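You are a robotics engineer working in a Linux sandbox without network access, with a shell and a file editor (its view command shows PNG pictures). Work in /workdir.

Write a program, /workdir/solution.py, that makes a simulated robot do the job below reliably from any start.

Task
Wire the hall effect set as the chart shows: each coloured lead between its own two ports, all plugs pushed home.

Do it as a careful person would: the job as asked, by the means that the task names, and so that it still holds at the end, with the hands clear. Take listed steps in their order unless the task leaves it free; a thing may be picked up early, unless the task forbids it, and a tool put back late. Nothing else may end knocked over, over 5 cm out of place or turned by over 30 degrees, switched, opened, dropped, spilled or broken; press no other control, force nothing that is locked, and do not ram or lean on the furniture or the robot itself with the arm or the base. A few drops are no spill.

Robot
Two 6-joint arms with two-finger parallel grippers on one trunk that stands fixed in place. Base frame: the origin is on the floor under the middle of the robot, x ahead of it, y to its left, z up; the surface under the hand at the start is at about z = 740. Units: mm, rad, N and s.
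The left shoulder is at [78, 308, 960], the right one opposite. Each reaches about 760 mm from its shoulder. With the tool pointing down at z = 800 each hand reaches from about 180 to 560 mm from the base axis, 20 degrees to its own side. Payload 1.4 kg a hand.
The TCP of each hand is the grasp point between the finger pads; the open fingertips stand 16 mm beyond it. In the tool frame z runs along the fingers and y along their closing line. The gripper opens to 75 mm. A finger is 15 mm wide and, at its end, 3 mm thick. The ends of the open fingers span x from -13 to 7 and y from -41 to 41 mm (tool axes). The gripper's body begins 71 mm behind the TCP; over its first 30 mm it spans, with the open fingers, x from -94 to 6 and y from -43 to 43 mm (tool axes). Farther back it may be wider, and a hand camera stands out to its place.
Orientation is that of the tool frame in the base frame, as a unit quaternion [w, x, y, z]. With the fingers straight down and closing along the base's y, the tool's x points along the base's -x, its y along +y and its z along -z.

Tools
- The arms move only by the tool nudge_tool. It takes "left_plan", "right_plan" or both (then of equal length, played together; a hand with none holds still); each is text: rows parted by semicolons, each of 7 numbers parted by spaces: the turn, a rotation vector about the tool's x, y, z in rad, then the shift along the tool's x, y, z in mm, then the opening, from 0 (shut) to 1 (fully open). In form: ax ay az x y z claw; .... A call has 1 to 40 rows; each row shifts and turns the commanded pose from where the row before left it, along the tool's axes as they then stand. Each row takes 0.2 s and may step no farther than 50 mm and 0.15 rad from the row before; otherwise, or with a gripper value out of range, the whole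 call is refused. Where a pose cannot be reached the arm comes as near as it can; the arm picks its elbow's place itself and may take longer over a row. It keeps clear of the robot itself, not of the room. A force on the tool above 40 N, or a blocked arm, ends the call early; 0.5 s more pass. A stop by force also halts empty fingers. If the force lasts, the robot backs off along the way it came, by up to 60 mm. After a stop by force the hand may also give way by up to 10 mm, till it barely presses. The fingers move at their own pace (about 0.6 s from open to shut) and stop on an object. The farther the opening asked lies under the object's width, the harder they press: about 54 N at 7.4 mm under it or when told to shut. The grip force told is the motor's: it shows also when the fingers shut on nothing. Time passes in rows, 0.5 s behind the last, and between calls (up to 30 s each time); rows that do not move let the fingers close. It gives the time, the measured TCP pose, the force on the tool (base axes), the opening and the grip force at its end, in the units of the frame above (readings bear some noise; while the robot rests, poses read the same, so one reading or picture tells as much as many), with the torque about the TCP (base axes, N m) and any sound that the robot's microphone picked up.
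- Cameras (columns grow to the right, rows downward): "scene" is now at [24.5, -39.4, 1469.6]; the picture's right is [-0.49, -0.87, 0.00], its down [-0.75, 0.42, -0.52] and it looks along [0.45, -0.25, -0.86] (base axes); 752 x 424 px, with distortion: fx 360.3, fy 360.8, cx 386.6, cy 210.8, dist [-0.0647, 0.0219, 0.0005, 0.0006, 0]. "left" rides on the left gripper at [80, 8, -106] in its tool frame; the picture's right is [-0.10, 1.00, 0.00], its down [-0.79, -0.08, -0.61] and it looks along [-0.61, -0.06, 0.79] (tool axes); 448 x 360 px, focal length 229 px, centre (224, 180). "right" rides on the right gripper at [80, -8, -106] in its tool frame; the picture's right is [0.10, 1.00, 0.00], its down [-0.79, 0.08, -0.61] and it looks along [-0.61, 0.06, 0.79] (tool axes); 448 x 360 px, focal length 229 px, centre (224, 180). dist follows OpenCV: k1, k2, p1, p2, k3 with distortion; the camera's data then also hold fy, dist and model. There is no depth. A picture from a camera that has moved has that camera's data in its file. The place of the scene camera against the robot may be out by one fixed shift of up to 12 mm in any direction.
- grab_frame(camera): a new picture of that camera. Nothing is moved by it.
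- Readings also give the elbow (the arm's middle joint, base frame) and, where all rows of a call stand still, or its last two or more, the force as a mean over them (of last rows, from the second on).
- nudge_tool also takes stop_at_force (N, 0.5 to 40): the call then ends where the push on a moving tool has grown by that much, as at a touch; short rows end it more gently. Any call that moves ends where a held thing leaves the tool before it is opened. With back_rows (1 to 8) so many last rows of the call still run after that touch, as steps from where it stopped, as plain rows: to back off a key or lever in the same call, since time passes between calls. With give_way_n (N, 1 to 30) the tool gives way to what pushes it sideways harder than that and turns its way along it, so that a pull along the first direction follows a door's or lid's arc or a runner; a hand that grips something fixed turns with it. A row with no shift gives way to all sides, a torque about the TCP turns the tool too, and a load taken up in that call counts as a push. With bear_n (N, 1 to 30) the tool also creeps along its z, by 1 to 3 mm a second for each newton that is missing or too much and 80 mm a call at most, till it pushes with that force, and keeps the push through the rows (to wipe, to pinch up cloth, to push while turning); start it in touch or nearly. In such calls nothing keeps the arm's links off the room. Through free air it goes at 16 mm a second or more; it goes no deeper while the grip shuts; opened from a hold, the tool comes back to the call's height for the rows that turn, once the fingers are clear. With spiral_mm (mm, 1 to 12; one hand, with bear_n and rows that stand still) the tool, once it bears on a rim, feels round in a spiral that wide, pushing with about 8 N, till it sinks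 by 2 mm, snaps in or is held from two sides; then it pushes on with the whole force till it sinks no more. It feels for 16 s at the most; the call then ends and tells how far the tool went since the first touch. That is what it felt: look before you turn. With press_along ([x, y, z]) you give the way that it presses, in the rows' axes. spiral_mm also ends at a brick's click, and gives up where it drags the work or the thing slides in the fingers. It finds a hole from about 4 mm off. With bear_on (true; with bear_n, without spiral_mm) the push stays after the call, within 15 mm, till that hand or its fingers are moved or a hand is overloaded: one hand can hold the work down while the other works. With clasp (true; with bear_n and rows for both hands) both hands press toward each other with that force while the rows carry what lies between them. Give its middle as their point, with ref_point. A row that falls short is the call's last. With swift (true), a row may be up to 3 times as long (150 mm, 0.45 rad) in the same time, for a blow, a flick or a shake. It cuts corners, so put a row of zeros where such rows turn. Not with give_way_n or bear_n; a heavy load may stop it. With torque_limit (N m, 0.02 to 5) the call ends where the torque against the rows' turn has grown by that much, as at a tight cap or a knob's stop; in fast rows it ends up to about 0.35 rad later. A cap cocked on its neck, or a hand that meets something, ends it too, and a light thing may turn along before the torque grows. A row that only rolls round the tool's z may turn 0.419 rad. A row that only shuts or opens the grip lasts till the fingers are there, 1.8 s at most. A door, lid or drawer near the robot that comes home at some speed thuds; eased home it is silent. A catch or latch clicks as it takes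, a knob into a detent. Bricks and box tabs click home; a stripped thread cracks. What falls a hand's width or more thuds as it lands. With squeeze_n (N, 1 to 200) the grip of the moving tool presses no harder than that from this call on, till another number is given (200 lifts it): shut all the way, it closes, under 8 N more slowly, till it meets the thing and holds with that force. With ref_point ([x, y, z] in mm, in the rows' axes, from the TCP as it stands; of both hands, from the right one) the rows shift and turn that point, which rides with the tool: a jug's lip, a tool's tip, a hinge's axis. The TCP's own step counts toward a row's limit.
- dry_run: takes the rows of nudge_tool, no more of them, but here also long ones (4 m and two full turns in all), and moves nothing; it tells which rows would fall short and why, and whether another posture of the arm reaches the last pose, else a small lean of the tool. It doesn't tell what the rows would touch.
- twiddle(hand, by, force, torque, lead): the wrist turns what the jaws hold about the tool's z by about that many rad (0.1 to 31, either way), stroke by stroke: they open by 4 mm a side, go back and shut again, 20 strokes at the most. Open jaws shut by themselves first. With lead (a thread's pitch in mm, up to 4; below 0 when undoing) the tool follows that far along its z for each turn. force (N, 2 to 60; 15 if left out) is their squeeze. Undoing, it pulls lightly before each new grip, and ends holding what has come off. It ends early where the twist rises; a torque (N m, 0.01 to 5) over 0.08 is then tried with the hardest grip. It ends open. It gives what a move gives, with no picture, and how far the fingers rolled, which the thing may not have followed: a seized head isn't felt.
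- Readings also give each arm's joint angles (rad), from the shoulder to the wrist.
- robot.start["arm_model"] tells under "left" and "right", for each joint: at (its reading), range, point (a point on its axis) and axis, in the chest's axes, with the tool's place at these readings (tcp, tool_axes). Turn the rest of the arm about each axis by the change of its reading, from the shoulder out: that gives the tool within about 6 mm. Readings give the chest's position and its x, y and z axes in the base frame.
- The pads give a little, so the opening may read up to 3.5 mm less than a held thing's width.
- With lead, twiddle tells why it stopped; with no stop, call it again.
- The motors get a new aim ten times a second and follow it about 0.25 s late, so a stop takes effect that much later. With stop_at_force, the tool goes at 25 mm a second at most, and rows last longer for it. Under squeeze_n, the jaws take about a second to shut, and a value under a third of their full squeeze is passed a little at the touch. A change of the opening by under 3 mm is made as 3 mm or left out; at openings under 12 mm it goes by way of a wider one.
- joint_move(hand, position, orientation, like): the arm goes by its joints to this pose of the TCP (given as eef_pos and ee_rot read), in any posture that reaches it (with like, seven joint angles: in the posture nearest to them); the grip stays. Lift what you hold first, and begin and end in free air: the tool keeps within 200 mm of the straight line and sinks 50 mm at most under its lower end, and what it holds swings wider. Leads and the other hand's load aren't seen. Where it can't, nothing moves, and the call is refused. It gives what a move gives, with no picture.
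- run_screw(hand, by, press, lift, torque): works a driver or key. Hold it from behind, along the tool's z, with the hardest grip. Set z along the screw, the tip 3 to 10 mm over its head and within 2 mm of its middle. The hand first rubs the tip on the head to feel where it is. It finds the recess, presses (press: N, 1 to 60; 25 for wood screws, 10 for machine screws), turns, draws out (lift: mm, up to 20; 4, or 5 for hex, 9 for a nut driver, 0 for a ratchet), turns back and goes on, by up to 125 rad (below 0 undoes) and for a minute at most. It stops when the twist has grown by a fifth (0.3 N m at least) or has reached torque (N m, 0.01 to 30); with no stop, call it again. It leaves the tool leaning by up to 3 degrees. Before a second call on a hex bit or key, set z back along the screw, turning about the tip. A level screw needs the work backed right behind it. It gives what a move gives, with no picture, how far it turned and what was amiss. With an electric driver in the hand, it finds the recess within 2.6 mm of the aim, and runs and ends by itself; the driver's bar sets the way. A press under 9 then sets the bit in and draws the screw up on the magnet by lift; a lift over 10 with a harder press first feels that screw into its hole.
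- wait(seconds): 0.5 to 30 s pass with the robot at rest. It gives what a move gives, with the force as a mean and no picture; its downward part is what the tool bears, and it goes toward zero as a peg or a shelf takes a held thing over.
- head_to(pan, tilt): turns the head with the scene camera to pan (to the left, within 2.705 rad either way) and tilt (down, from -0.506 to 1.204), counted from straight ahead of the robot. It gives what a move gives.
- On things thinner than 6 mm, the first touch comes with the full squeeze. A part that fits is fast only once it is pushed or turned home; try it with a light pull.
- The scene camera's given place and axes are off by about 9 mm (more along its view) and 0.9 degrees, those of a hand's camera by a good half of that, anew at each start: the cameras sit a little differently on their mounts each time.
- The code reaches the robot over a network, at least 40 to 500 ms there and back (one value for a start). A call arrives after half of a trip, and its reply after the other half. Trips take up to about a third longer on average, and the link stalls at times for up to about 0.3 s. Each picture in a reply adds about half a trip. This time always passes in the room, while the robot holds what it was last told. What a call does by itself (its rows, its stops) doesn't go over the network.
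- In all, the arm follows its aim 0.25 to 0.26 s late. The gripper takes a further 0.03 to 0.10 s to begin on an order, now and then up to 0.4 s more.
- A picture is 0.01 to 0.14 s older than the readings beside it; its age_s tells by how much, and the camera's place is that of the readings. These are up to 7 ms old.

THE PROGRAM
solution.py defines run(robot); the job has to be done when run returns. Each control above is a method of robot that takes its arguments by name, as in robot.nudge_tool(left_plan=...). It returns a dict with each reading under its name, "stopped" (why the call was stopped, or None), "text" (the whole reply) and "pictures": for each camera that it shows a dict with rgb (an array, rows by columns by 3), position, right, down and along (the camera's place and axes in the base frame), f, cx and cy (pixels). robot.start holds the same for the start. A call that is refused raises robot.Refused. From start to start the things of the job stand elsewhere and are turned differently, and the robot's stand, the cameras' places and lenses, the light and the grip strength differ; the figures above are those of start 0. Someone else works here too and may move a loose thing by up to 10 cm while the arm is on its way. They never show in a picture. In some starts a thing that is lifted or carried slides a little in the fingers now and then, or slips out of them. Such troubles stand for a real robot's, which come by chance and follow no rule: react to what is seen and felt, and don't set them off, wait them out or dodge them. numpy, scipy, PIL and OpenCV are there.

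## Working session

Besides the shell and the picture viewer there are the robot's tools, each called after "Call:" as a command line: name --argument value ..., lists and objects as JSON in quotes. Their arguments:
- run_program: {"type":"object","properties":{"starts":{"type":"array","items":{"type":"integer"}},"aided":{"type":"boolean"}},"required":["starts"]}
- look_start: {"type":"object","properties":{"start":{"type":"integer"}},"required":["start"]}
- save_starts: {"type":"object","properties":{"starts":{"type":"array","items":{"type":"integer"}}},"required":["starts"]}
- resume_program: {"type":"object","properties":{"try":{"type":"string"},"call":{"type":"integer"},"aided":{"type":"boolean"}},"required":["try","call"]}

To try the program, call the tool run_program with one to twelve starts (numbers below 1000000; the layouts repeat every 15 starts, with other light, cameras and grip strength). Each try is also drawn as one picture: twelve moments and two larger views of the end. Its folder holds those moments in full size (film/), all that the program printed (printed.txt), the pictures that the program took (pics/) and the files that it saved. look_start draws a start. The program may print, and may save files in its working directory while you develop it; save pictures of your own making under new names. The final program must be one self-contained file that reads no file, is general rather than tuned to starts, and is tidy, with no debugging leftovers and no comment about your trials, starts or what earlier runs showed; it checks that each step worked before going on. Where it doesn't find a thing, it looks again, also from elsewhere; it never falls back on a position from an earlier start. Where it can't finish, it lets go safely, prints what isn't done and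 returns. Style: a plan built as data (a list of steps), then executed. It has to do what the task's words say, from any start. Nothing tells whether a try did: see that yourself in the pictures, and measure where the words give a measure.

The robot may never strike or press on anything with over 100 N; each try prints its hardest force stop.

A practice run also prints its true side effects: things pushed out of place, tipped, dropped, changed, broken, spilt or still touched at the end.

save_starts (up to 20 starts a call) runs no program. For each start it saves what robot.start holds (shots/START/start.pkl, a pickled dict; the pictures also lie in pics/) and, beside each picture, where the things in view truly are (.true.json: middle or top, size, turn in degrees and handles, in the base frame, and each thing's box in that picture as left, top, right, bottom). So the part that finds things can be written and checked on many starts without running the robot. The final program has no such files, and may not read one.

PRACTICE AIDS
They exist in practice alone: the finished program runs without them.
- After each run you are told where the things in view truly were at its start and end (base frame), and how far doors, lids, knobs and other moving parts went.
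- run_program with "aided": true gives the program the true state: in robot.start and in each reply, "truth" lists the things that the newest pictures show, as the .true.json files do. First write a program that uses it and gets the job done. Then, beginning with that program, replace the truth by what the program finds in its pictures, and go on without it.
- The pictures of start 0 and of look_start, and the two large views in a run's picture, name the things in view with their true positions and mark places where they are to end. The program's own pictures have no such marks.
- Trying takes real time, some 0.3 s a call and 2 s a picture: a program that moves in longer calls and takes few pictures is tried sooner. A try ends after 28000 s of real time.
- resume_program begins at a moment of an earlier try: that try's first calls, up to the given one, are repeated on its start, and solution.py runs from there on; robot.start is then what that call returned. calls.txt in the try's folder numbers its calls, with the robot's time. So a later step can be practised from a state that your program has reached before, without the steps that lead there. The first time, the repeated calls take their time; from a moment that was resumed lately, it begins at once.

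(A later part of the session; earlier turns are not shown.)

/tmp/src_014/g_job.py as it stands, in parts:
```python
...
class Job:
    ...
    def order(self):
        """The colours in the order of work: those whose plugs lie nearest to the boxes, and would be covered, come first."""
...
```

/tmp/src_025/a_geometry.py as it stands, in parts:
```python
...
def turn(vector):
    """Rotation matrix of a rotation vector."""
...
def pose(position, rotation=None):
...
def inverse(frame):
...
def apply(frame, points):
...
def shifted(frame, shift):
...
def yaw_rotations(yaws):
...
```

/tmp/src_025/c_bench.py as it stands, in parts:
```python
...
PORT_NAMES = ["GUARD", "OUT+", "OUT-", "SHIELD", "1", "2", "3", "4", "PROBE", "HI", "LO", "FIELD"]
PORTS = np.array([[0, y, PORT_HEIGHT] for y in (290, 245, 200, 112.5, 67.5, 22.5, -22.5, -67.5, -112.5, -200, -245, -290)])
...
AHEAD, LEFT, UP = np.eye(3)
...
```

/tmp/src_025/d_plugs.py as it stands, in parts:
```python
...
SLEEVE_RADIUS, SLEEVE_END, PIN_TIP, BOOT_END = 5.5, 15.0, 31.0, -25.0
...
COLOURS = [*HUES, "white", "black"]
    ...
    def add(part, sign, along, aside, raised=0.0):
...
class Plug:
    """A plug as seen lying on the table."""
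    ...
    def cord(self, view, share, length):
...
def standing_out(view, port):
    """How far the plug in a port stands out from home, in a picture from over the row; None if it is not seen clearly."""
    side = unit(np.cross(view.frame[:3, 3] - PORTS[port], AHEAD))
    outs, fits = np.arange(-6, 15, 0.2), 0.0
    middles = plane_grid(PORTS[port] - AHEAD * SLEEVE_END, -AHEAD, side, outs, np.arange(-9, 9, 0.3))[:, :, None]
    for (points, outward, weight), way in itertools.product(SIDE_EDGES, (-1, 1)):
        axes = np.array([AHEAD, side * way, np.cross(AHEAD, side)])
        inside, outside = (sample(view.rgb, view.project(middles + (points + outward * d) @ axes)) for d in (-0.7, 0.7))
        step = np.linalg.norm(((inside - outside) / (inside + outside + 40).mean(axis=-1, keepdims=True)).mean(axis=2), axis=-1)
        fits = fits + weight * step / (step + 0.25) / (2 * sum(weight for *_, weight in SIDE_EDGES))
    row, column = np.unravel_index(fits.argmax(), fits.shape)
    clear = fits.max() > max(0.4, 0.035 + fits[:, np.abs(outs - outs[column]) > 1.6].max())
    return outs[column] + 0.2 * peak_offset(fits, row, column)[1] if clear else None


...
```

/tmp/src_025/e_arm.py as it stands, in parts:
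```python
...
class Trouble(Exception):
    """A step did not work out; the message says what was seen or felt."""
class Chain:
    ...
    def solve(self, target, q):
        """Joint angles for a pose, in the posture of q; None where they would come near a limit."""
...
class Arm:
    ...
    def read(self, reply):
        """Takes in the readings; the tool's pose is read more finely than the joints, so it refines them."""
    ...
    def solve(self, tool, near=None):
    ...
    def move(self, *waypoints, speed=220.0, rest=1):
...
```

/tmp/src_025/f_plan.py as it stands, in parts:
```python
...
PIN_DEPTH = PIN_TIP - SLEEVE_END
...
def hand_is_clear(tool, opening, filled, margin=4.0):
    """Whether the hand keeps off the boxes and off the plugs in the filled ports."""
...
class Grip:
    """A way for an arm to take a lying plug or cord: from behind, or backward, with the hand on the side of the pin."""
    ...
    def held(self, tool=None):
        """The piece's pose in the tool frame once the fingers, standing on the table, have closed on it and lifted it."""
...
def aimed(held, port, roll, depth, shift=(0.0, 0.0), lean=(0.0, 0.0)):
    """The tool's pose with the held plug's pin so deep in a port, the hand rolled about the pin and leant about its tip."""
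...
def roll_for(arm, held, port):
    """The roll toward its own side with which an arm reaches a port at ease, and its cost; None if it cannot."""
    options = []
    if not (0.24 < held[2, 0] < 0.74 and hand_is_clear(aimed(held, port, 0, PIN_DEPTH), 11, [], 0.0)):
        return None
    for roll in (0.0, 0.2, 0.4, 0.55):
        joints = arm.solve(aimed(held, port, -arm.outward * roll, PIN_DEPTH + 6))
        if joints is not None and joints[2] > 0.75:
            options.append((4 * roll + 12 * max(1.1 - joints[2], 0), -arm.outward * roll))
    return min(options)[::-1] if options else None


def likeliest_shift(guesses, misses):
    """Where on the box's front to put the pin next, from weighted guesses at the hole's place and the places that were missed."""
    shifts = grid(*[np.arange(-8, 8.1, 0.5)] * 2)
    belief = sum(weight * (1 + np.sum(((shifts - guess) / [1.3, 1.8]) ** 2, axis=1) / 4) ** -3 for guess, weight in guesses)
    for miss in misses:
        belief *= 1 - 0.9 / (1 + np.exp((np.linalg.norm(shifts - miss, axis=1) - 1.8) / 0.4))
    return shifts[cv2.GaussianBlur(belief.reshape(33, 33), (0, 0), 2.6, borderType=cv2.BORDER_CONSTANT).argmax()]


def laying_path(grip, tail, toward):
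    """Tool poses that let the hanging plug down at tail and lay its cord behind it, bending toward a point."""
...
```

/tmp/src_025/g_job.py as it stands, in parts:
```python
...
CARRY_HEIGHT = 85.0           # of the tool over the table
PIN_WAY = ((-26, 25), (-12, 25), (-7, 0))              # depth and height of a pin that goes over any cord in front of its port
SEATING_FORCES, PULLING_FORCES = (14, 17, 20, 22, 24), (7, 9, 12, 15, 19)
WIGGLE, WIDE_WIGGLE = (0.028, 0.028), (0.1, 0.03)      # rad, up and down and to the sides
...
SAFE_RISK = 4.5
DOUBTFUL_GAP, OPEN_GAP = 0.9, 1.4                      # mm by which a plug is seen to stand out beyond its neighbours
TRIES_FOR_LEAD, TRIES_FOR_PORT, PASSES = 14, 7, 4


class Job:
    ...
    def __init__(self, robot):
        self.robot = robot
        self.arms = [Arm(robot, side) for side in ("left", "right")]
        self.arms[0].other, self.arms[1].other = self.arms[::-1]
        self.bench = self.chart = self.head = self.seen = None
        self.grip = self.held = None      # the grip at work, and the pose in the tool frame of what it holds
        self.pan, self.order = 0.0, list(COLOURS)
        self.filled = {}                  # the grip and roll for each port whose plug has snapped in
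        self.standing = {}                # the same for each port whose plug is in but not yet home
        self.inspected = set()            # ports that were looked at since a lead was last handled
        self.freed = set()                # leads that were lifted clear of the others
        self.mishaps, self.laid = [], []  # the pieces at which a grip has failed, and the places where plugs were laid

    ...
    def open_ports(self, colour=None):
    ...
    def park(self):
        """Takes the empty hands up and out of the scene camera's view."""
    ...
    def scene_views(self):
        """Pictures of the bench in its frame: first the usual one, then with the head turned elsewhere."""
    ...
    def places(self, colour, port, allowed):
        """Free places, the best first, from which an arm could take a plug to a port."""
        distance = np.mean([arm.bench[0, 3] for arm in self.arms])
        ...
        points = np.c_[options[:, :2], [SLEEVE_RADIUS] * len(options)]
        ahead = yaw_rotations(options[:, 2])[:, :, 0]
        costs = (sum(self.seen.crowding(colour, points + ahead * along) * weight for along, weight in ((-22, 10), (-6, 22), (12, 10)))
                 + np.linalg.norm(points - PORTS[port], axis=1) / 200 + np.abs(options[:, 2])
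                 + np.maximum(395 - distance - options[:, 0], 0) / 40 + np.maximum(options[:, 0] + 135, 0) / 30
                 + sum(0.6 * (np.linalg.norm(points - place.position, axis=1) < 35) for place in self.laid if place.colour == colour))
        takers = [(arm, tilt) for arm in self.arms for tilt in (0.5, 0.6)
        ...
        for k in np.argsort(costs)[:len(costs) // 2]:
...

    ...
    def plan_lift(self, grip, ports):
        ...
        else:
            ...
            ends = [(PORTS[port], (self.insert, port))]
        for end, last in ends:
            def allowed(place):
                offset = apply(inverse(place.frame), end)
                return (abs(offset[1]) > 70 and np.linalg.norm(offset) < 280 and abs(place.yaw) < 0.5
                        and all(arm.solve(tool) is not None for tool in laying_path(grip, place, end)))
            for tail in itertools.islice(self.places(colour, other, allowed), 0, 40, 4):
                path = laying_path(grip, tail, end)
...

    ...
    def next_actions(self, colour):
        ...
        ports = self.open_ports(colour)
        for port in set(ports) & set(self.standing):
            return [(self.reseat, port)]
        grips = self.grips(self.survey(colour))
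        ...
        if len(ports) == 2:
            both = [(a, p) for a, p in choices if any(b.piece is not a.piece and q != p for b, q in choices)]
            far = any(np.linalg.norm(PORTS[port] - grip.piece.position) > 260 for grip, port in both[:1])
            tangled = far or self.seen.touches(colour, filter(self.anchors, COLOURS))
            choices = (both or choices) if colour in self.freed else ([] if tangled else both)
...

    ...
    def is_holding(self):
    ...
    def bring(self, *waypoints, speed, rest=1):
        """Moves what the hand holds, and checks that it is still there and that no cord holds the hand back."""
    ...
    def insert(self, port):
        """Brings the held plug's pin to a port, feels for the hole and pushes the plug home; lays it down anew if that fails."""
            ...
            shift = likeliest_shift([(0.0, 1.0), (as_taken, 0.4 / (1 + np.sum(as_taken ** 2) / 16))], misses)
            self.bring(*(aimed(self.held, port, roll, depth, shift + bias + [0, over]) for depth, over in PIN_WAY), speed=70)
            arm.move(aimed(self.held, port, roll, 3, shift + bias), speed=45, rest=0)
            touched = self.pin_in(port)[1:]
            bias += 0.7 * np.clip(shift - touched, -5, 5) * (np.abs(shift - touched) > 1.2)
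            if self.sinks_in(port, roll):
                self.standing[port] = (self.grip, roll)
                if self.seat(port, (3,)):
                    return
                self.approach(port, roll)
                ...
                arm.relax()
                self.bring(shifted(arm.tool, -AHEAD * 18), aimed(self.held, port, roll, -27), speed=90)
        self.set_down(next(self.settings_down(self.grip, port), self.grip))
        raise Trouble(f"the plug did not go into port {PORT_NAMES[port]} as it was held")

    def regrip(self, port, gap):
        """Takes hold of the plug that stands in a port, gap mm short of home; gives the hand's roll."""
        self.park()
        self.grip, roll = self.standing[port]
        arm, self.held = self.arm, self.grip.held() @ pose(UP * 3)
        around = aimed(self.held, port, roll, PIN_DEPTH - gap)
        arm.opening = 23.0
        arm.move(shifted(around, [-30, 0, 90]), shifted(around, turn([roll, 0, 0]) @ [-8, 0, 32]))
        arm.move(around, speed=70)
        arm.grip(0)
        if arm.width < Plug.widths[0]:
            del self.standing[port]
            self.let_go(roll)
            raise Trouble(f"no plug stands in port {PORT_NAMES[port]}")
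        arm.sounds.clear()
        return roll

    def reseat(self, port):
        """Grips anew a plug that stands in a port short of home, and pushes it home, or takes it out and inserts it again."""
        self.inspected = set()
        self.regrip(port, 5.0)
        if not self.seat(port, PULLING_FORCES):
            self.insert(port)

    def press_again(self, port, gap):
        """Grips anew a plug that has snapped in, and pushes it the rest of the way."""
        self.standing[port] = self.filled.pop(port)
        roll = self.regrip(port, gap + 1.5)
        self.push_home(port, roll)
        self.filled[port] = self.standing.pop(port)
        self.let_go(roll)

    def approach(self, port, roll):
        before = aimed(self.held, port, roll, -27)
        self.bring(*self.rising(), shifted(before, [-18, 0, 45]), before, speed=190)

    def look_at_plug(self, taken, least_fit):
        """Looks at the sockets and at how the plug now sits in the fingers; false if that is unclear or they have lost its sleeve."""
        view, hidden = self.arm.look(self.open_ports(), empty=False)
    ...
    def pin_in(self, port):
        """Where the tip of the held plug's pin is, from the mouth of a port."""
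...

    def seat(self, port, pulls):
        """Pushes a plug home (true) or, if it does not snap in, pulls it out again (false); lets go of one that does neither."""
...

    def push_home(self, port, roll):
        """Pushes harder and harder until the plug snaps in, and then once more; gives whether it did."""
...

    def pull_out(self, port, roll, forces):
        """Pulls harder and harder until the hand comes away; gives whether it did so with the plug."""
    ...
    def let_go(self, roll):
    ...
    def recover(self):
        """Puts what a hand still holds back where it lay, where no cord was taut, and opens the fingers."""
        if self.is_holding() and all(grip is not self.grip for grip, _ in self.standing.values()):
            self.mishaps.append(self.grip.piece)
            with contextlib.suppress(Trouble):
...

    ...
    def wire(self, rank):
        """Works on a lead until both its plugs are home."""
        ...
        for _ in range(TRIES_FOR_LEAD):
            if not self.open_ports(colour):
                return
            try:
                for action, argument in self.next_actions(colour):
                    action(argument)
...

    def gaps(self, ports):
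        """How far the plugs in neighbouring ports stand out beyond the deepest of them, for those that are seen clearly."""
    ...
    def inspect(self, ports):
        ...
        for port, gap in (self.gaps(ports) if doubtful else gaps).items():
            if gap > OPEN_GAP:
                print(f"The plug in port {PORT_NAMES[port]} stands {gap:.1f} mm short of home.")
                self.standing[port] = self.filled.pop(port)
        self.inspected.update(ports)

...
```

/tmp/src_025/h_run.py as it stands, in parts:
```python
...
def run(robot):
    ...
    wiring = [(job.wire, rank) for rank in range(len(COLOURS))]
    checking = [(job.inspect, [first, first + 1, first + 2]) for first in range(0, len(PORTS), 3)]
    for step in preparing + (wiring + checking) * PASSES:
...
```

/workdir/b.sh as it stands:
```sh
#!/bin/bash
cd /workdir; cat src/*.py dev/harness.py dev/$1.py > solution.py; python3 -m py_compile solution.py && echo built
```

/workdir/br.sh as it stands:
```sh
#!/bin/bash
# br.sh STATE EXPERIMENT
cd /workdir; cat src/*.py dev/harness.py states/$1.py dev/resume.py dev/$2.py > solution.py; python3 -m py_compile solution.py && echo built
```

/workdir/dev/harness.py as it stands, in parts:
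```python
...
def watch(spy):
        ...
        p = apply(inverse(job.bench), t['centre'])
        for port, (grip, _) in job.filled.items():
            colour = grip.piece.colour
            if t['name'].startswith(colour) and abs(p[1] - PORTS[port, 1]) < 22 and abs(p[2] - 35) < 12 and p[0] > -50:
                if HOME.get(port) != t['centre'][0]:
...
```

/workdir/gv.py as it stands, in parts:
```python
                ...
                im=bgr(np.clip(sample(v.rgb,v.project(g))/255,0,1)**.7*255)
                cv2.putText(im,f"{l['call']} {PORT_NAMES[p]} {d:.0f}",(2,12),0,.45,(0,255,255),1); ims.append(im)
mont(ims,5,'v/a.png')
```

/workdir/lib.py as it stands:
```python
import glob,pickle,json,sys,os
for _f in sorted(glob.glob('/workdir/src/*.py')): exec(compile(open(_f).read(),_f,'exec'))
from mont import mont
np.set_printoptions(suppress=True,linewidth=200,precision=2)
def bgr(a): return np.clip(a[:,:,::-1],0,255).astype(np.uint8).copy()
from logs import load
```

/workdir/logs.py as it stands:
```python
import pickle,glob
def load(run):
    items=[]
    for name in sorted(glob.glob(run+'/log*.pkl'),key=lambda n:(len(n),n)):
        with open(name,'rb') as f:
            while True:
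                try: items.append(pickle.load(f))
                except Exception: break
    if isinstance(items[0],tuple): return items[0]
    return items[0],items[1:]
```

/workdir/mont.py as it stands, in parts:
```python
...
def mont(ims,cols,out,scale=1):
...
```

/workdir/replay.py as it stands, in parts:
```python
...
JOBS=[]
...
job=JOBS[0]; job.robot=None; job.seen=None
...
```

```bash
cd /workdir && sed -n 14,62p runs/025_start47/printed.txt | cut -c1-200; cat an9.py; python3 an9.py 025_47 254 264 red | cut -c1-330
```

```text
[191 #126] insert 11
    try FIELD #129 fit 0.51 pitch 2 pin [ 0.1 -0.4  1.1] sock 1 roll 0.0 touch [0.  0.2 0.1] ([528.0, -301.0, 776.0], 73.0, 88) 3:-0.5(-15) 11:-0.7(-15) miss
    try FIELD #136 fit 0.50 pitch -0 pin [ 0.3 -0.6  0.5] sock 1 roll 0.0 touch [-0.6 -0.  -3.5] ([527.0, -300.0, 772.0], 89.0, 90) 3:-1.1(-16) 11:-1.9(-16) miss
    try FIELD #143 fit 0.51 pitch 2 pin [-0.5 -0.7  1.7] sock 1 roll 0.0 touch [-0.2 -0.6  1.9] ([528.0, -301.0, 777.0], 73.0, 87) 3:1.3(-13) 11:6.4(-7) IN
    home 14:12.9!(-1) 17:12.6!(-1)
    MOVED #151 white FIELD None -> [542.0, -300.0, 777.0]
[233 #157] pick right black plug at -12, -507, turned 7 tilt 0.5 back False cost 1.0
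black lead: the black plug at -12, -507, turned 7 is not there
[242 #163] pick right black plug at -108, -508, turned -179 tilt 0.5 back True cost 3.1
black lead: the black plug at -108, -508, turned -179 is not there
[250 #169] pick right black plug at -68, -3, turned 5 tilt 0.5 back False cost 1.0
[264 #176] lift_out [-123.11  144.43  465.  ]
[275 #179] insert 6
    try 3 #181 fit 0.52 pitch -0 pin [ 1.  -0.1  0.3] sock 4 roll 0.0 touch [1.7 0.5 1. ] ([530.0, -32.0, 776.0], -90.0, 90) 3:2.6(-11) 11:8.1(-5) IN
    home 14:13.6!(0) 17:13.6!(0)
[297 #194] pick left black plug at -111, 61, turned -11 tilt 0.5 back False cost 0.9
[310 #201] insert 2
    try OUT- #204 fit 0.48 pitch -1 pin [ 0.2  0.1 -2. ] sock 5 roll 0.0 touch [-0.3 -0.4 -4.5] ([527.0, 189.0, 771.0], 89.0, 92) 3:-1.1(-16) 11:-1.8(-16) miss
    try OUT- #211 fit 0.47 pitch -1 pin [ 0.2  0.1 -1.7] sock 5 roll 0.0 touch [ 0.8  0.6 -0.3] ([529.0, 189.0, 776.0], 90.0, 91) 3:2.3(-12) 11:6.9(-7) IN
    home 14:14.1!(0) 17:13.5!(0)
[342 #225] pick right red plug at -186, 36, turned 78 tilt 0.3 back False cost 5.4
[355 #232] lift_out [-88.52   3.89 465.  ]
[367 #235] insert 4
    try 1 #237 fit 0.58 pitch -0 pin [-0.2  0.4  0.8] sock 3 roll 0.55 touch [0.3 1.1 1.6] ([529.0, 58.0, 776.0], -91.0, 90) 3:1.6(-12) 11:8.1(-6) IN
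    246 stopped in row 7 (right hand): the force on the tool passed its limit at 40 N (the readings are from
    248 stopped in row 8 (right hand): the force on the tool passed its limit at 40 N (the readings are from
    250 stopped in row 8 (right hand): the force on the tool passed its limit at 40 N (the readings are from
    home 14:9.0(-5) 17:9.2(-4) 20:9.6(-4) 22:9.5(-4) 24:10.3(-3) UNSEATED
    pull -3:10.7(-4) STAYS ([539.0, 57.0, 776.0], -90.0, 90)
red lead: the plug stands in port 1 short of home
[401 #256] reseat 4
    260 stopped in row 1 (right hand): the force on the tool passed its limit at 40 N (the readings are from
red lead: no plug stands in port 1
[422 #269] pick left red cord at -170, -89, turned -62 tilt 0.25 back False cost 6.8 lead 80 plug [-137. -153.]
    held risk 0.6 width 1.5
[437 #276] draw_out left red cord at -210, -15, turned 0 tilt 0.25 back False cost 6.8 lead 80 plug [-138.  -15.]
[451 #283] pick left red plug at -129, -51, turned -24 tilt 0.5 back False cost 0.9
[464 #290] insert 4
    look #293 fit 0.49 pitch 15 pin [ 0.7 -0.4 14.7] sock 2 ([492.0, 59.0, 781.0], -95.0, 87) 9.7
[467 #293] set_down left red plug at -154, 30, turned 0 tilt 0.5 back False cost 1.1
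red lead: the plug did not go into port 1 as it was held
[483 #304] pick left red plug at -152, 29, turned 0 tilt 0.5 back False cost 1.1
[495 #311] insert 4
    try 1 #314 fit 0.48 pitch -1 pin [-0.6 -1.9 -1.5] sock 2 roll 0.0 touch [ 1.3 -3.5  8.7] ([527.0, 54.0, 785.0], -78.0, 92) 3:0.6(-16) 11:0.5(-16) miss
    try 1 #321 fit 0.44 pitch -0 pin [-0.3 -1.1 -0.7] sock 3 roll 0.0 touch [ 1.5 -3.3  7.5] ([527.0, 54.0, 785.0], -80.0, 92) 3:0.7(-16) 11:1.0(-16) miss
red lead: the hand is held back by 15 mm
[519 #329] set_down left red plug at -153, 28, turned -2 tilt 0.5 back False cost 1.4
[529 #336] pick left red plug at -163, 36, turned -7 tilt 0.5 back False cost 6.0
[541 #343] lift_out [-83.2  250.32 465.  ]
# an9.py RUN lo hi [colour] : replies between two calls
from lib import *
st,LOG=load('runs/'+sys.argv[1].replace('_','_start')); lo,hi=int(sys.argv[2]),int(sys.argv[3]); colour=sys.argv[4] if len(sys.argv)>4 else ''
for l in LOG:
    if l['kind']=='call' and lo<=l['call']<=hi and l['name'] in('nudge_tool',):
        r=l['reply']; side=l['kw'].get('hand') or ('left' if 'left_plan' in l['kw'] else 'right')
        n=len(l['kw'].get(side+'_plan','').split(';'))
        T=[t for t in r.get('truth') or [] if t['name']==colour+' plug']
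        t=min(T,key=lambda t:np.linalg.norm(np.array(t['centre'])-r[side+'_eef_pos'])) if T else None
        print(l['call'],side[0],n,r[side+'_eef_pos'],'F',r[side+'_force'],'M',r[side+'_moment'],'w',r[side+'_grip_width'],r[side+'_gripper_force'],t and (t['centre'],t['yaw'],t.get('tilt')),(r.get('stopped') or '')[11:50],*[x for x in r['text'].splitlines() if x.startswith('heard')])
254 r 3 [514.1, 53.4, 789.4] F [-5.3, -2.1, 0.0] M [0.02, -0.12, -0.03] w 9.5 52.6 ([539.0, 57.0, 776.0], -90.0, 90) 
255 r 2 [514.4, 53.9, 790.3] F [0.0, -0.4, 0.2] M [0.03, 0.01, 0.01] w 22.5 0.0 ([539.0, 57.0, 776.0], -90.0, 90) 
256 r 4 [502.9, 33.5, 818.7] F [8.9, 6.0, -2.5] M [0.0, -0.14, -0.11] w 22.5 0.0 ([539.0, 57.0, 776.0], -90.0, 90) 
257 r 17 [235.1, -485.0, 976.5] F [-4.8, 5.8, -3.2] M [-0.03, -0.13, -0.1] w 22.5 0.1 ([417.0, -178.0, 749.0], -175.0, 75) 
258 r 20 [507.7, 31.4, 808.3] F [-0.9, -0.6, 3.1] M [-0.16, 0.15, -0.14] w 22.5 0.2 ([539.0, 57.0, 776.0], -90.0, 90) 
259 r 6 [520.2, 53.7, 797.6] F [-12.4, -7.2, 4.7] M [-0.22, -0.27, -0.26] w 22.5 0.1 ([539.0, 57.0, 776.0], -90.0, 90) 
260 r 2 [523.8, 50.8, 798.4] F [4.2, 1.1, 2.4] M [-0.03, -0.01, 0.04] w 0.0 40.8 ([538.0, 58.0, 775.0], -90.0, 92) row 1 (right hand): the force on the to
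262 r 2 [524.5, 50.1, 798.7] F [0.3, -1.1, 1.5] M [0.02, -0.11, -0.02] w 0.0 40.4 ([538.0, 58.0, 775.0], -90.0, 92) 
263 r 3 [524.4, 50.1, 798.7] F [-3.1, -1.1, 1.2] M [0.06, -0.14, -0.02] w 0.0 40.7 ([538.0, 58.0, 775.0], -90.0, 92) 
264 r 2 [523.4, 52.8, 801.2] F [-0.7, 0.4, -0.1] M [0.04, 0.02, 0.03] w 23.0 0.0 ([538.0, 57.0, 775.0], -89.0, 91) 
```

```bash
cd /workdir && cat > tc.py <<'EOF'
from lib import *
def clearance(tool):
    for m in np.arange(15,-15,-0.5):
        if hand_is_clear(tool,11,[],m): return m
for tilt in (0.3,0.4,0.5,0.6,0.7):
    g=Grip(None,Plug('red',[-100,0,5.5],0),tilt)
    print(tilt,g.along,[[clearance(aimed(g.held()@pose(AHEAD*-s),4,r,PIN_DEPTH)) for r in (0,.2,.4,.55)] for s in (0,3)])
EOF
python3 tc.py; python3 hp.py 025_47:237 025_47:181; grep -h -B1 -A3 "roll 0.55" runs/02[35]_*/printed.txt | grep -E "home" | awk '{print NF-1}' | sort | uniq -c;  grep -h -A1 "roll 0.0.* IN" runs/02[35]_*/printed.txt | grep -E "home" | awk '{print NF-1}' | sort | uniq -c; grep -h "pick.*plug.*back False" runs/02[35]_*/printed.txt | grep -o "tilt 0.." | sort | uniq -c
```

```text
0.3 -14.0 [[np.float64(4.5), np.float64(4.5), np.float64(-5.5), None], [np.float64(1.5), np.float64(1.5), np.float64(-5.5), None]]
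0.4 -12.5 [[np.float64(5.0), np.float64(5.0), np.float64(1.0), np.float64(-12.0)], [np.float64(2.0), np.float64(2.0), np.float64(1.0), np.float64(-12.0)]]
0.5 -11.0 [[np.float64(6.0), np.float64(6.0), np.float64(6.0), np.float64(4.5)], [np.float64(3.0), np.float64(3.0), np.float64(3.0), np.float64(3.0)]]
0.6 -11.0 [[np.float64(8.5), np.float64(8.5), np.float64(8.5), np.float64(8.5)], [np.float64(5.5), np.float64(5.5), np.float64(5.5), np.float64(5.5)]]
0.7 -11.0 [[np.float64(11.5), np.float64(11.5), np.float64(11.5), np.float64(11.5)], [np.float64(8.5), np.float64(8.5), np.float64(8.5), np.float64(8.5)]]
      8 2
      4 3
      4 4
      3 5
      2 6
     76 2
     34 3
     33 4
     19 5
     63 6
      7 tilt 0.3
      5 tilt 0.4
    261 tilt 0.5
     14 tilt 0.6
      9 tilt 0.7
```

View /workdir/v/a.png

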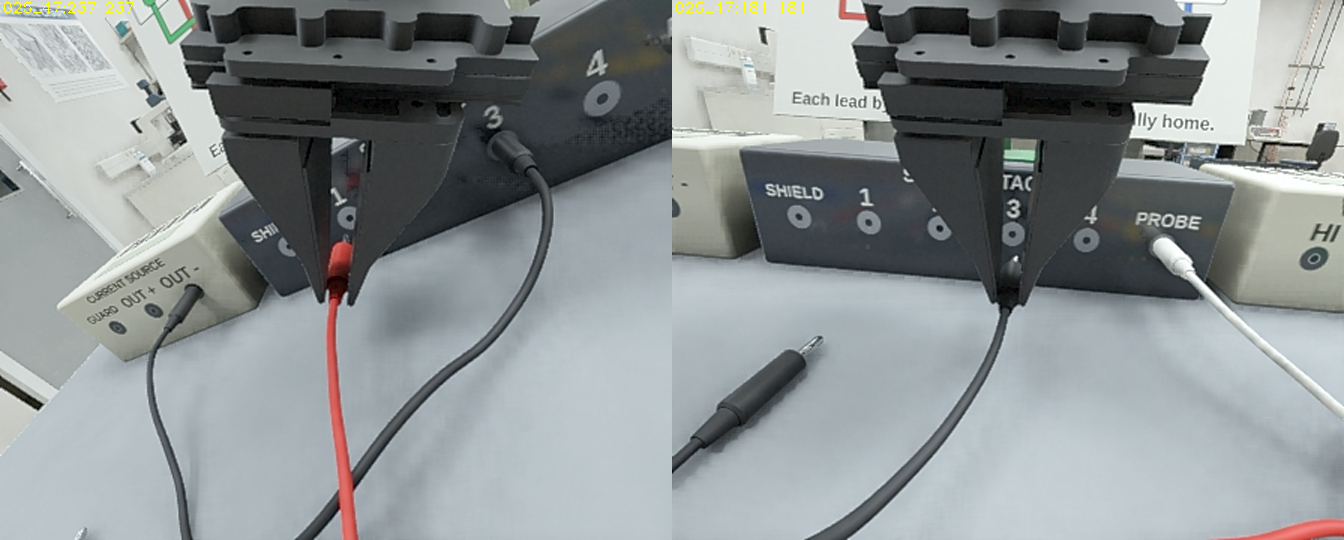

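```bash
cd /workdir && mkdir -p keep/src_025 && cp src/* keep/src_025/ && python3 - <<'EOF'
import re
def sub(path, old, new, count=1):
    s=open(path).read(); assert s.count(old)>=1, (path, old); assert count==0 or s.count(old)==count, (path, old, s.count(old))
    open(path,'w').write(s.replace(old,new))
sub('src/d_plugs.py', "clear = fits.max() > max(0.4, 0.035 + fits[:, np.abs(outs - outs[column]) > 1.6].max())",
    "clear = fits.max() > max(0.33, 0.045 + fits[:, np.abs(outs - outs[column]) > 2.6].max())")
sub('src/f_plan.py', '''    if not (0.24 < held[2, 0] < 0.74 and hand_is_clear(aimed(held, port, 0, PIN_DEPTH), 11, [], 0.0)):
        return None
    for roll in (0.0, 0.2, 0.4, 0.55):
        joints = arm.solve(aimed(held, port, -arm.outward * roll, PIN_DEPTH + 6))
        if joints is not None and joints[2] > 0.75:
            options.append((4 * roll + 12 * max(1.1 - joints[2], 0), -arm.outward * roll))
''','''    for roll in -arm.outward * np.array([0.0, 0.2, 0.4, 0.55]):
        if 0.24 < held[2, 0] < 0.74 and hand_is_clear(aimed(held, port, roll, PIN_DEPTH), 11, [], 0.0):
            joints = arm.solve(aimed(held, port, roll, PIN_DEPTH + 6))
            if joints is not None and joints[2] > 0.75:
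                options.append((4 * abs(roll) + 12 * max(1.1 - joints[2], 0), roll))
''')
sub('src/f_plan.py', '''def likeliest_shift(''','''def uncrossed(one, other, port, other_port):
    """Whether two plugs of a lead lie in the order of their ports, so that wiring them twists no loop into the cord."""
    return (one[1] - other[1]) * (PORTS[port, 1] - PORTS[other_port, 1]) > 0


def likeliest_shift(''')
g='src/g_job.py'
sub(g,'''PIN_WAY = ((-26, 25), (-12, 25), (-7, 0))              # depth and height of a pin that goes over any cord in front of its port
''','''# Ways of a pin to its port, as depth, left and up from the mouth; the next one is taken once a plug has jammed on a cord there.
PIN_WAYS = (((-26, 0, 25), (-12, 0, 25), (-7, 0, 0)),
            ((-26, 0, -17), (-9, 0, -17), (-7, 0, 0)),
            ((-26, 18, 0), (-8, 18, 0), (-7, 0, 0)),
            ((-26, -18, 0), (-8, -18, 0), (-7, 0, 0)))
''')
sub(g,'''DOUBTFUL_GAP, OPEN_GAP = 0.9, 1.4                      # mm by which a plug is seen to stand out beyond its neighbours
TRIES_FOR_LEAD, TRIES_FOR_PORT, PASSES = 14, 7, 4
''','''DOUBTFUL_GAP, OPEN_GAP = 1.0, 2.4                      # mm by which a plug is seen to stand out beyond its neighbours
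TRIES_FOR_PORT, TRIES_FOR_LEAD, TRIES_IN_ALL, PASSES = 7, 12, 70, 4
TRIOS = [range(first, first + 3) for first in range(0, len(PORTS), 3)]       # ports that are inspected together
''')
sub(g,'''        self.pan, self.order = 0.0, list(COLOURS)
        self.filled = {}                  # the grip and roll for each port whose plug has snapped in
        self.standing = {}                # the same for each port whose plug is in but not yet home
''','''        self.pan, self.order, self.tries = 0.0, list(COLOURS), 0
        self.filled = set()               # ports whose plug has snapped in
        self.standing = set()             # ports in which a plug may stand short of home
        self.jams = []                    # a port for each time that its plug would not go home
''')
sub(g,"        for port in set(ports) & set(self.standing):\n","        for port in self.standing.intersection(ports):\n")
# handedness
sub(g,'''            both = [(a, p) for a, p in choices if any(b.piece is not a.piece and q != p for b, q in choices)]
''','''            both = [(a, p) for a, p in choices
                    if any(uncrossed(a.piece.position, b.piece.position, p, q) and uncrossed(PORTS[p], b.piece.position, p, q) for b, q in choices)]
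''')
sub(g,'''        for end, last in ends:
            def allowed(place):
                offset = apply(inverse(place.frame), end)
                return (abs(offset[1]) > 70 and np.linalg.norm(offset) < 280 and abs(place.yaw) < 0.5
                        and all(arm.solve(tool) is not None for tool in laying_path(grip, place, end)))
''','''        for tidy, (end, last) in itertools.product((True, False), ends):
            def allowed(place):
                offset = apply(inverse(place.frame), end)
                return (uncrossed(offset, np.zeros(3), port, other) == tidy
                        and abs(offset[1]) > 70 and np.linalg.norm(offset) < 280 and abs(place.yaw) < 0.5
                        and all(arm.solve(tool) is not None for tool in laying_path(grip, place, end)))
''')
sub(g,'''            self.bring(*(aimed(self.held, port, roll, depth, shift + bias + [0, over]) for depth, over in PIN_WAY), speed=70)
            arm.move(aimed(self.held, port, roll, 3, shift + bias), speed=45, rest=0)
''','''            way = PIN_WAYS[self.jams.count(port) % len(PIN_WAYS)]
            self.bring(*(aimed(self.held, port, roll, depth, shift + bias + aside) for depth, *aside in way), speed=70)
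            self.standing.add(port)
            arm.move(aimed(self.held, port, roll, 3, shift + bias), speed=45, rest=0)
''')
sub(g,'''                self.standing[port] = (self.grip, roll)
                if self.seat(port, (3,)):
''','''                if self.seat(port, roll, (3,)):
''')
sub(g,'''                self.bring(shifted(arm.tool, -AHEAD * 18), aimed(self.held, port, roll, -27), speed=90)
''','''                self.bring(shifted(arm.tool, -AHEAD * 18), aimed(self.held, port, roll, -27), speed=90)
                self.standing.remove(port)
''')
s=open(g).read()
a,b=s.index("    def regrip("),s.index("    def approach(")
s=s[:a]+'''    def regrip(self, port, gap):
        """Takes hold of the plug that stands in a port, gap mm short of home; gives the hand's roll."""
        self.park()
        colour = next(colour for colour in COLOURS if port in self.chart[colour])
        lying, options = Plug(colour, [-120, PORTS[port, 1], SLEEVE_RADIUS], 0), []
        for grip in (Grip(arm, lying, tilt) for arm in self.arms for tilt in (0.5, 0.6)):
            held = grip.held() @ pose(UP * 3)
            if reach := roll_for(grip.arm, held, port):
                options.append((grip.cost + reach[1], grip, held, reach[0]))
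        if not options:
            raise Trouble(f"no hand reaches port {PORT_NAMES[port]}")
        _, self.grip, self.held, roll = min(options, key=lambda option: option[0])
        arm, around = self.arm, aimed(self.held, port, roll, PIN_DEPTH - gap)
        arm.opening = 23.0
        arm.move(shifted(around, [-30, 0, 90]), shifted(around, turn([roll, 0, 0]) @ [-8, 0, 32]))
        arm.move(around, speed=70)
        arm.grip(0)
        if arm.width < Plug.widths[0]:
            self.let_go(roll)
            if port not in self.gaps(TRIOS[port // 3]):
                self.standing.remove(port)
            raise Trouble(f"the fingers found no plug in port {PORT_NAMES[port]}")
        arm.sounds.clear()
        return roll

    def reseat(self, port):
        """Grips anew a plug that stands in a port short of home, and pushes it home, or takes it out and inserts it again."""
        self.inspected = set()
        if not self.seat(port, self.regrip(port, 5.0), PULLING_FORCES):
            self.insert(port)

    def press_again(self, port, gap):
        """Grips anew a plug that has snapped in, and pushes it the rest of the way."""
        roll = self.regrip(port, gap + 1.5)
        self.push_home(port, roll)
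        self.let_go(roll)

'''+s[b:]
a,b=s.index("    def seat("),s.index("    def push_home(")
s=s[:a]+'''    def seat(self, port, roll, pulls):
        """Pushes a plug home (true) or, if it does not snap in, pulls it out again (false); lets go of one that does neither."""
        if self.push_home(port, roll):
            self.standing.remove(port)
            self.filled.add(port)
            self.let_go(roll)
            return True
        if self.pull_out(port, roll, pulls):
            self.standing.remove(port)
            self.jams.append(port)
            return False
        self.let_go(roll)
        raise Trouble(f"the plug stands in port {PORT_NAMES[port]} short of home")

'''+s[b:]
open(g,'w').write(s)
EOF
grep -n "standing\b\|filled" src/*.py | grep -v "^src/f_plan"
```

```text
src/g_job.py:32:        self.filled = set()               # ports whose plug has snapped in
src/g_job.py:33:        self.standing = set()             # ports in which a plug may stand short of home
src/g_job.py:44:        return [port for port in (self.chart[colour] if colour else range(len(PORTS))) if port not in self.filled]
src/g_job.py:48:        return [PORTS[port] + AHEAD * (BOOT_END - SLEEVE_END) for port in self.chart[colour] if port in self.filled]
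src/g_job.py:129:                if grip.is_possible(self.filled):
src/g_job.py:159:                                      .is_possible(self.filled) for arm, tilt in takers):
src/g_job.py:176:                    and np.linalg.norm(down.piece.position - piece.position) > 25 and down.is_possible(self.filled))
src/g_job.py:213:        for port in self.standing.intersection(ports):
src/g_job.py:256:        if not grip.is_possible(self.filled):
src/g_job.py:312:        hanging = [tool for tool in hanging if arm.solve(tool) is not None and hand_is_clear(tool, 0, self.filled)]
src/g_job.py:342:            self.standing.add(port)
src/g_job.py:354:                self.standing.remove(port)
src/g_job.py:378:                self.standing.remove(port)
src/g_job.py:436:            self.standing.remove(port)
src/g_job.py:437:            self.filled.add(port)
src/g_job.py:441:            self.standing.remove(port)
src/g_job.py:474:        if self.is_holding() and all(grip is not self.grip for grip, _ in self.standing.values()):
src/g_job.py:505:        seen = {port: [] for port in ports if port in self.filled}
src/g_job.py:525:        doubtful = [port for port in ports if port in self.filled and gaps.get(port, math.inf) > DOUBTFUL_GAP]
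src/g_job.py:531:                self.standing[port] = self.filled.pop(port)
```

```bash
cd /workdir && python3 - <<'EOF'
def sub(path, old, new, count=1):
    s=open(path).read(); assert s.count(old)>=1, (path, old); assert count==0 or s.count(old)==count, (path, old, s.count(old))
    open(path,'w').write(s.replace(old,new))
g='src/g_job.py'
sub(g,'''        for tidy, (end, last) in itertools.product((True, False), ends):
            def allowed(place):
                offset = apply(inverse(place.frame), end)
                return (uncrossed(offset, np.zeros(3), port, other) == tidy
                        and abs(offset[1]) > 70 and np.linalg.norm(offset) < 280 and abs(place.yaw) < 0.5
''','''        for end, last in ends:
            def allowed(place):
                offset = apply(inverse(place.frame), end)
                return (abs(offset[1]) > 70 and np.linalg.norm(offset) < 280 and abs(place.yaw) < 0.5
''')
sub(g,'''        ahead = yaw_rotations(options[:, 2])[:, :, 0]
''','''        ahead, partner = yaw_rotations(options[:, 2])[:, :, 0], sum(self.chart[colour]) - port
''')
sub(g,'''                 + np.linalg.norm(points - PORTS[port], axis=1) / 200 + np.abs(options[:, 2])
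''','''                 + np.linalg.norm(points - PORTS[port], axis=1) / 200 + np.abs(options[:, 2])
                 + 2 * ~uncrossed(points.T, PORTS[partner], port, partner)
''')
sub(g,'''            self.standing.remove(port)
            self.jams.append(port)
            return False
''','''            self.standing.remove(port)
            return False
''')
sub(g,'''PULLING_FORCES):
            self.insert(port)
''','''PULLING_FORCES):
            self.jams.append(port)
            self.insert(port)
''')
sub(g,'''            if port not in self.gaps(TRIOS[port // 3]):
                self.standing.remove(port)
''','''            if port not in self.gaps(TRIOS[port // 3]):
                self.standing.discard(port)
                self.filled.discard(port)
''')
sub(g,'''        """Puts what a hand still holds back where it lay, where no cord was taut, and opens the fingers."""
        if self.is_holding() and all(grip is not self.grip for grip, _ in self.standing.values()):
''','''        """Puts what a hand still holds back where it lay, unless it sticks in a port, and opens the fingers."""
        if self.is_holding() and all(np.linalg.norm(self.pin_in(port) - AHEAD * 12) > 16 for port in self.standing | self.filled):
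''')
sub(g,'''            if not self.open_ports(colour):
                return
            try:
''','''            if not self.open_ports(colour) or self.tries == TRIES_IN_ALL:
                return
            self.tries += 1
            try:
''')
sub(g,"seen = {port: [] for port in ports if port in self.filled}","seen = {port: [] for port in ports if port in self.filled | self.standing}")
sub(g,'''            if gap > OPEN_GAP:
                print(f"The plug in port {PORT_NAMES[port]} stands {gap:.1f} mm short of home.")
                self.standing[port] = self.filled.pop(port)
''','''            if port in self.filled and gap > OPEN_GAP:
                print(f"The plug in port {PORT_NAMES[port]} stands {gap:.1f} mm short of home.")
                self.filled.remove(port)
                self.standing.add(port)
''')
sub('src/h_run.py',"checking = [(job.inspect, [first, first + 1, first + 2]) for first in range(0, len(PORTS), 3)]","checking = [(job.inspect, ports) for ports in TRIOS]")
sub('dev/harness.py','''        for port, (grip, _) in job.filled.items():
            colour = grip.piece.colour
''','''        for port in job.filled:
            colour = next(c for c in COLOURS if port in job.chart[c])
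''')
EOF
cat replay.py dev/resume.py dev/x2.py; grep -n "\] reseat" runs/025_start40/printed.txt | head -3
```

```text
# replay.py RUN(017_24) CALL [srcdir] : replays a logged try offline and writes the job's state at that call to states/RUN_CALL.py
import glob,pickle,sys,os,base64,zlib
from logs import load
run_name,upto=sys.argv[1],int(sys.argv[2])
src=sys.argv[3] if len(sys.argv)>3 else '/tmp/src_'+run_name.split('_')[0]
for _f in sorted(glob.glob(src+'/*.py')): exec(compile(open(_f).read(),_f,'exec'))
st,LOG=load('runs/'+run_name.replace('_','_start'))
calls=[l for l in LOG if l['kind'] in('call','pic')]
class Done(BaseException): pass
class Fake:
    class Refused(Exception): pass
    start=st; n=0
    def __getattr__(self,name):
        def call(**kw):
            if self.n>=upto: raise Done()
            l=calls[self.n]
            if name!=l.get('name','grab_frame'):
                print('mismatch at',self.n+1,name,l.get('name')); raise self.Refused('x')
            self.n+=1
            if l['kind']=='pic': return dict(pictures={l['cam']:l['pic']},text='')
            return l['reply']
        return call
JOBS=[]
_init=Job.__init__
def init(self,robot): _init(self,robot); JOBS.append(self)
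Job.__init__=init
try: run(Fake())
except Done: pass
job=JOBS[0]; job.robot=None; job.seen=None
for a in job.arms: a.robot=None
os.makedirs('states',exist_ok=True)
open(f'states/{run_name}_{upto}.py','w').write('STATE = '+repr(base64.b64encode(zlib.compress(pickle.dumps(job))).decode())+'\n')
print(job.filled, job.grip and job.grip.piece, job.grip and job.arm.side)
import base64, zlib, io, traceback
class _U(pickle.Unpickler):
    def find_class(self, module, name):
        return globals()[name] if module == '__main__' else super().find_class(module, name)
def resumed(robot):
    job = _U(io.BytesIO(zlib.decompress(base64.b64decode(STATE)))).load()
    job.robot = robot = Spy(robot); robot.job = job
    for a in job.arms: a.robot = robot
    job.__dict__.setdefault('standing', {})
    return job
def show(job, tag=''):
    r, s = job.arm.reply, job.arm.side
    print(tag, r[s + '_eef_pos'], 'F', r[s + '_force'], 'M', r[s + '_moment'], 'w', r[s + '_grip_width'], truth_of(job), (r.get('stopped') or '')[11:60], *job.arm.sounds)
def run(robot):
    job = resumed(robot)
    try: experiment(job)
    except Exception: print(traceback.format_exc())
    flush()
def series(job, tilt, lean, cx, ys):
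    for arm in job.arms:
        job.park()
        rot = turn([0, -lean, 0]) @ hand_rotation(-arm.outward * 1.57, tilt)
        first = True
        for y in ys:
            tool = pose(np.array([cx, arm.outward * y, 0]) - (rot @ arm.mount[:3, 3]) * [1, 1, 0] + UP * 102, rot)
            way = [shifted(tool, [-60, 0, 40]), tool] if first else [tool]
            if arm.can_move(*way):
                arm.opening = 40.0; first = False
                arm.move(*way, rest=2); arm.look([])
                print(arm.side, y, job.robot.calls, (arm.tool @ arm.mount)[:3, 3])
        arm.move(shifted(arm.tool, [-60, 0, 40]))
def experiment(job):
    series(job, 0.5, 0.4, -15, (370, 280, 190, 100))
    series(job, 0.25, 0.4, -30, (340, 250, 160, 70))
    job.park()
36:[426 #244] reseat 3
45:[527 #292] reseat 3
53:[622 #335] reseat 3
```

```bash
cd /workdir && ls /tmp/src_025 >/dev/null && time python3 replay.py 025_40 244 && cat > dev/x3.py <<'EOF'
def experiment(job):
    job.filled, job.standing, job.jams, job.tries = set(job.filled), set(job.standing), [], 0
    JOBS.append(job)
    global TRIES_FOR_LEAD
    TRIES_FOR_LEAD = 5
    job.wire(job.order.index('green'))
    print(job.filled, job.jams)
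    print(job.gaps(TRIOS[1]))
    for v, _ in itertools.islice(job.scene_views(), 1): pass
EOF
./br.sh 025_40_244 x3
```

```text
green lead: the plug stands in port SHIELD short of home
{7: (<__main__.Grip object at 0x7f701f5ec050>, -0.55), 10: (<__main__.Grip object at 0x7f70201ba670>, 0.0), 6: (<__main__.Grip object at 0x7f70201ba5d0>, 0.0), 2: (<__main__.Grip object at 0x7f70201bb7f0>, -0.0), 1: (<__main__.Grip object at 0x7f70201bb070>, -0.0), 4: (<__main__.Grip object at 0x7f70201bb430>, 0.0)} green plug at -82, -328, turned 10 right
built
real	0m16.640s
user	0m16.608s
sys	0m0.348s
```

Call:
resume_program --try "025_start40" --call 244 --aided true

```text
start 40: the program ran to its end; ended at 947 s after 251 calls; force stops 0; side effects: none; picture: runs/026_start40/film.png
truly, at the start (base frame, mm): blue lead middle [351.0, 282.0, 743.0]; blue plug middle [472.0, 290.0, 745.0], turned -106.0 degrees; blue plug middle [448.0, 209.0, 745.0], turned -106.0 degrees; red lead middle [325.0, 125.0, 743.0]; red plug middle [438.0, 172.0, 745.0], turned -88.0 degrees; red plug middle [441.0, 87.0, 745.0], turned -88.0 degrees; white lead middle [250.0, -80.0, 743.0]; white plug middle [372.0, -83.0, 745.0], turned -113.0 degrees; white plug middle [340.0, -163.0, 745.0], turned -112.0 degrees; black lead middle [332.0, -53.0, 743.0]; black plug middle [447.0, -12.0, 745.0], turned -91.0 degrees; black plug middle [445.0, -97.0, 745.0], turned -90.0 degrees; yellow lead middle [276.0, -269.0, 743.0]; yellow plug middle [396.0, -292.0, 745.0], turned -121.0 degrees; yellow plug middle [351.0, -364.0, 745.0], turned -121.0 degrees; green lead middle [319.0, -498.0, 743.0]
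truly, at the end (base frame, mm): blue lead middle [407.0, -265.0, 761.0]; blue plug middle [493.0, -355.0, 776.0], turned -90.0 degrees; blue plug middle [493.0, -178.0, 776.0], turned -90.0 degrees; red lead middle [466.0, 13.0, 774.0]; red plug middle [493.0, 135.0, 776.0], turned -90.0 degrees; red plug middle [493.0, -43.0, 776.0], turned 90.0 degrees; white lead middle [332.0, -41.0, 743.0]; white plug middle [452.0, -100.0, 746.0], turned -133.0 degrees; white plug middle [340.0, -170.0, 746.0], turned -155.0 degrees; black lead middle [393.0, -22.0, 757.0]; black plug middle [493.0, 90.0, 776.0], turned -90.0 degrees; black plug middle [493.0, -133.0, 776.0], turned -90.0 degrees; yellow lead middle [274.0, -271.0, 743.0]; yellow plug middle [395.0, -293.0, 746.0], turned -118.0 degrees; yellow plug middle [351.0, -364.0, 745.0], turned -121.0 degrees; green lead middle [356.0, 5.0, 751.0]
 fit 0.59 pitch 2 pin [ 0.1 -0.8  1.4] sock 1 roll 0.0 touch [ 0.8 -0.5  1. ]  3:1.5 11:6.3 IN
    home 14:7.8 17:8.3 20:8.5 22:9.1 24:9.9 UNSEATED
    pull -3:10.7 STAYS 
green lead: the plug stands in port SHIELD short of home
[517 #41] reseat 3
    home 14:12.3 17:12.9 20:12.7 22:13.1 24:13.0 UNSEATED
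    pull -7:12.2 -9:11.6 -12:-65.1 OUT 
[565 #60] insert 3
    try SHIELD #63 fit 0.60 pitch 5 pin [-1.6 -0.8  0.9] sock 2 roll 0.0 touch [-1.1  1.1 -1.4]  3:-1.6 11:-1.8 miss
    try SHIELD #70 fit 0.58 pitch 5 pin [-1.7 -0.8  0.8] sock 1 roll 0.0 touch [ 0.9 -0.2  1.4]  3:1.8 11:7.8 IN
    home 14:9.4 17:9.8 20:10.8 22:11.3 24:11.4 UNSEATED
    pull -3:11.8 STAYS 
green lead: the plug stands in port SHIELD short of home
[617 #89] reseat 3
    home 14:12.9 17:13.0 20:13.1 22:13.2 24:13.1 UNSEATED
    pull -7:12.4 -9:11.7 -12:-68.9 OUT 
[664 #108] insert 3
    try SHIELD #111 fit 0.61 pitch 4 pin [-2.2 -0.8 -0.9] sock 1 roll 0.0 touch [-1.5  2.2 -0.8]  3:-1.7 11:-1.7 miss
    try SHIELD #118 fit 0.57 pitch 0 pin [-1.8 -0.7 -2.1] sock 2 roll 0.0 touch [ 0.4 -0.3 -0.2]  3:2.4 11:3.9 13W:9.7 IN
    home 14:9.8 17:10.0 20:10.4 22:10.6 24:10.8 UNSEATED
    pull -3:12.3 STAYS 
green lead: the plug stands in port SHIELD short of home
[721 #139] reseat 3
    home 14:8.1 17:8.3 20:8.2 22:8.4 24:8.4 UNSEATED
    pull -7:7.4 -9:6.8 -12:-79.8 OUT 
[769 #158] insert 3
    try SHIELD #161 fit 0.59 pitch -0 pin [ 0.4 -0.4  2.7] sock 1 roll 0.0 touch [-3.5  1.6 -4.4]  3:-4.0 11:-4.3 miss
    try SHIELD #168 fit 0.59 pitch -0 pin [ 1.1 -0.5  2.5] sock 2 roll 0.0 touch [-3.1  3.2 -0.1]  3:-3.2 11:-3.5 miss
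    try SHIELD #175 fit 0.58 pitch -0 pin [ 1.1 -0.5  2.4] sock 2 roll 0.0 touch [-1.5 -0.6  1.2]  3:0.2 11:5.7 IN
    home 14:7.5 17:8.0 20:8.2 22:9.1 24:9.2 UNSEATED
    pull -3:10.0 STAYS 
green lead: the plug stands in port SHIELD short of home
[831 #194] reseat 3
    home 14:11.6 17:11.7 20:12.0 22:11.9 24:12.0 UNSEATED
    pull -7:10.9 -9:10.4 -12:-76.2 OUT 
[878 #213] insert 3
    try SHIELD #216 fit 0.60 pitch 1 pin [-0.8 -0.8 -1.1] sock 1 roll 0.0 touch [-1.   1.5 -2.1]  3:-1.4 11:-1.7 miss
    try SHIELD #223 fit 0.60 pitch 1 pin [-0.9 -0.8 -1.4] sock 2 roll 0.0 touch [ 1.6 -0.6  1. ]  3:1.8 11:7.3 IN
    home 14:9.1 17:9.4 20:9.5 22:11.1 24:10.9 UNSEATED
    pull -3:12.0 STAYS 
green lead: the plug stands in port SHIELD short of home
{1, 2, 4, 6, 7, 10} [3, 3, 3, 3, 3]
    gaps #249 SHIELD 3.32 1 0.00 2 ?
{3: np.float64(3.3231222421862214), 4: np.float64(0.0)}
```

```bash
cd /workdir && python3 - <<'EOF'
from lib import *
st,LOG=load('runs/026_start40')
P=[l for l in LOG if l['kind']=='pic']
print([(l['call'],l['cam']) for l in P])
ims=[]
for l in [p for p in P if p['cam']!='scene'][-4:-2]+[p for p in P if p['cam']!='scene'][1:5:2]:
    im=np.clip(np.asarray(l['pic']['rgb'],np.float32)/255,0,1)**0.7*255
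    im=cv2.resize(bgr(im)[::-1,::-1].copy(),None,fx=2,fy=2,interpolation=cv2.INTER_CUBIC)
    cv2.putText(im,f"{l['call']}",(2,12),0,.5,(0,255,255),1); ims.append(im)
mont(ims,2,'v/a.png')
EOF
```

```text
[(22, 'left'), (63, 'left'), (70, 'left'), (111, 'left'), (118, 'left'), (161, 'left'), (168, 'left'), (175, 'left'), (216, 'left'), (223, 'left'), (246, 'left'), (249, 'left'), (251, 'scene')]
```

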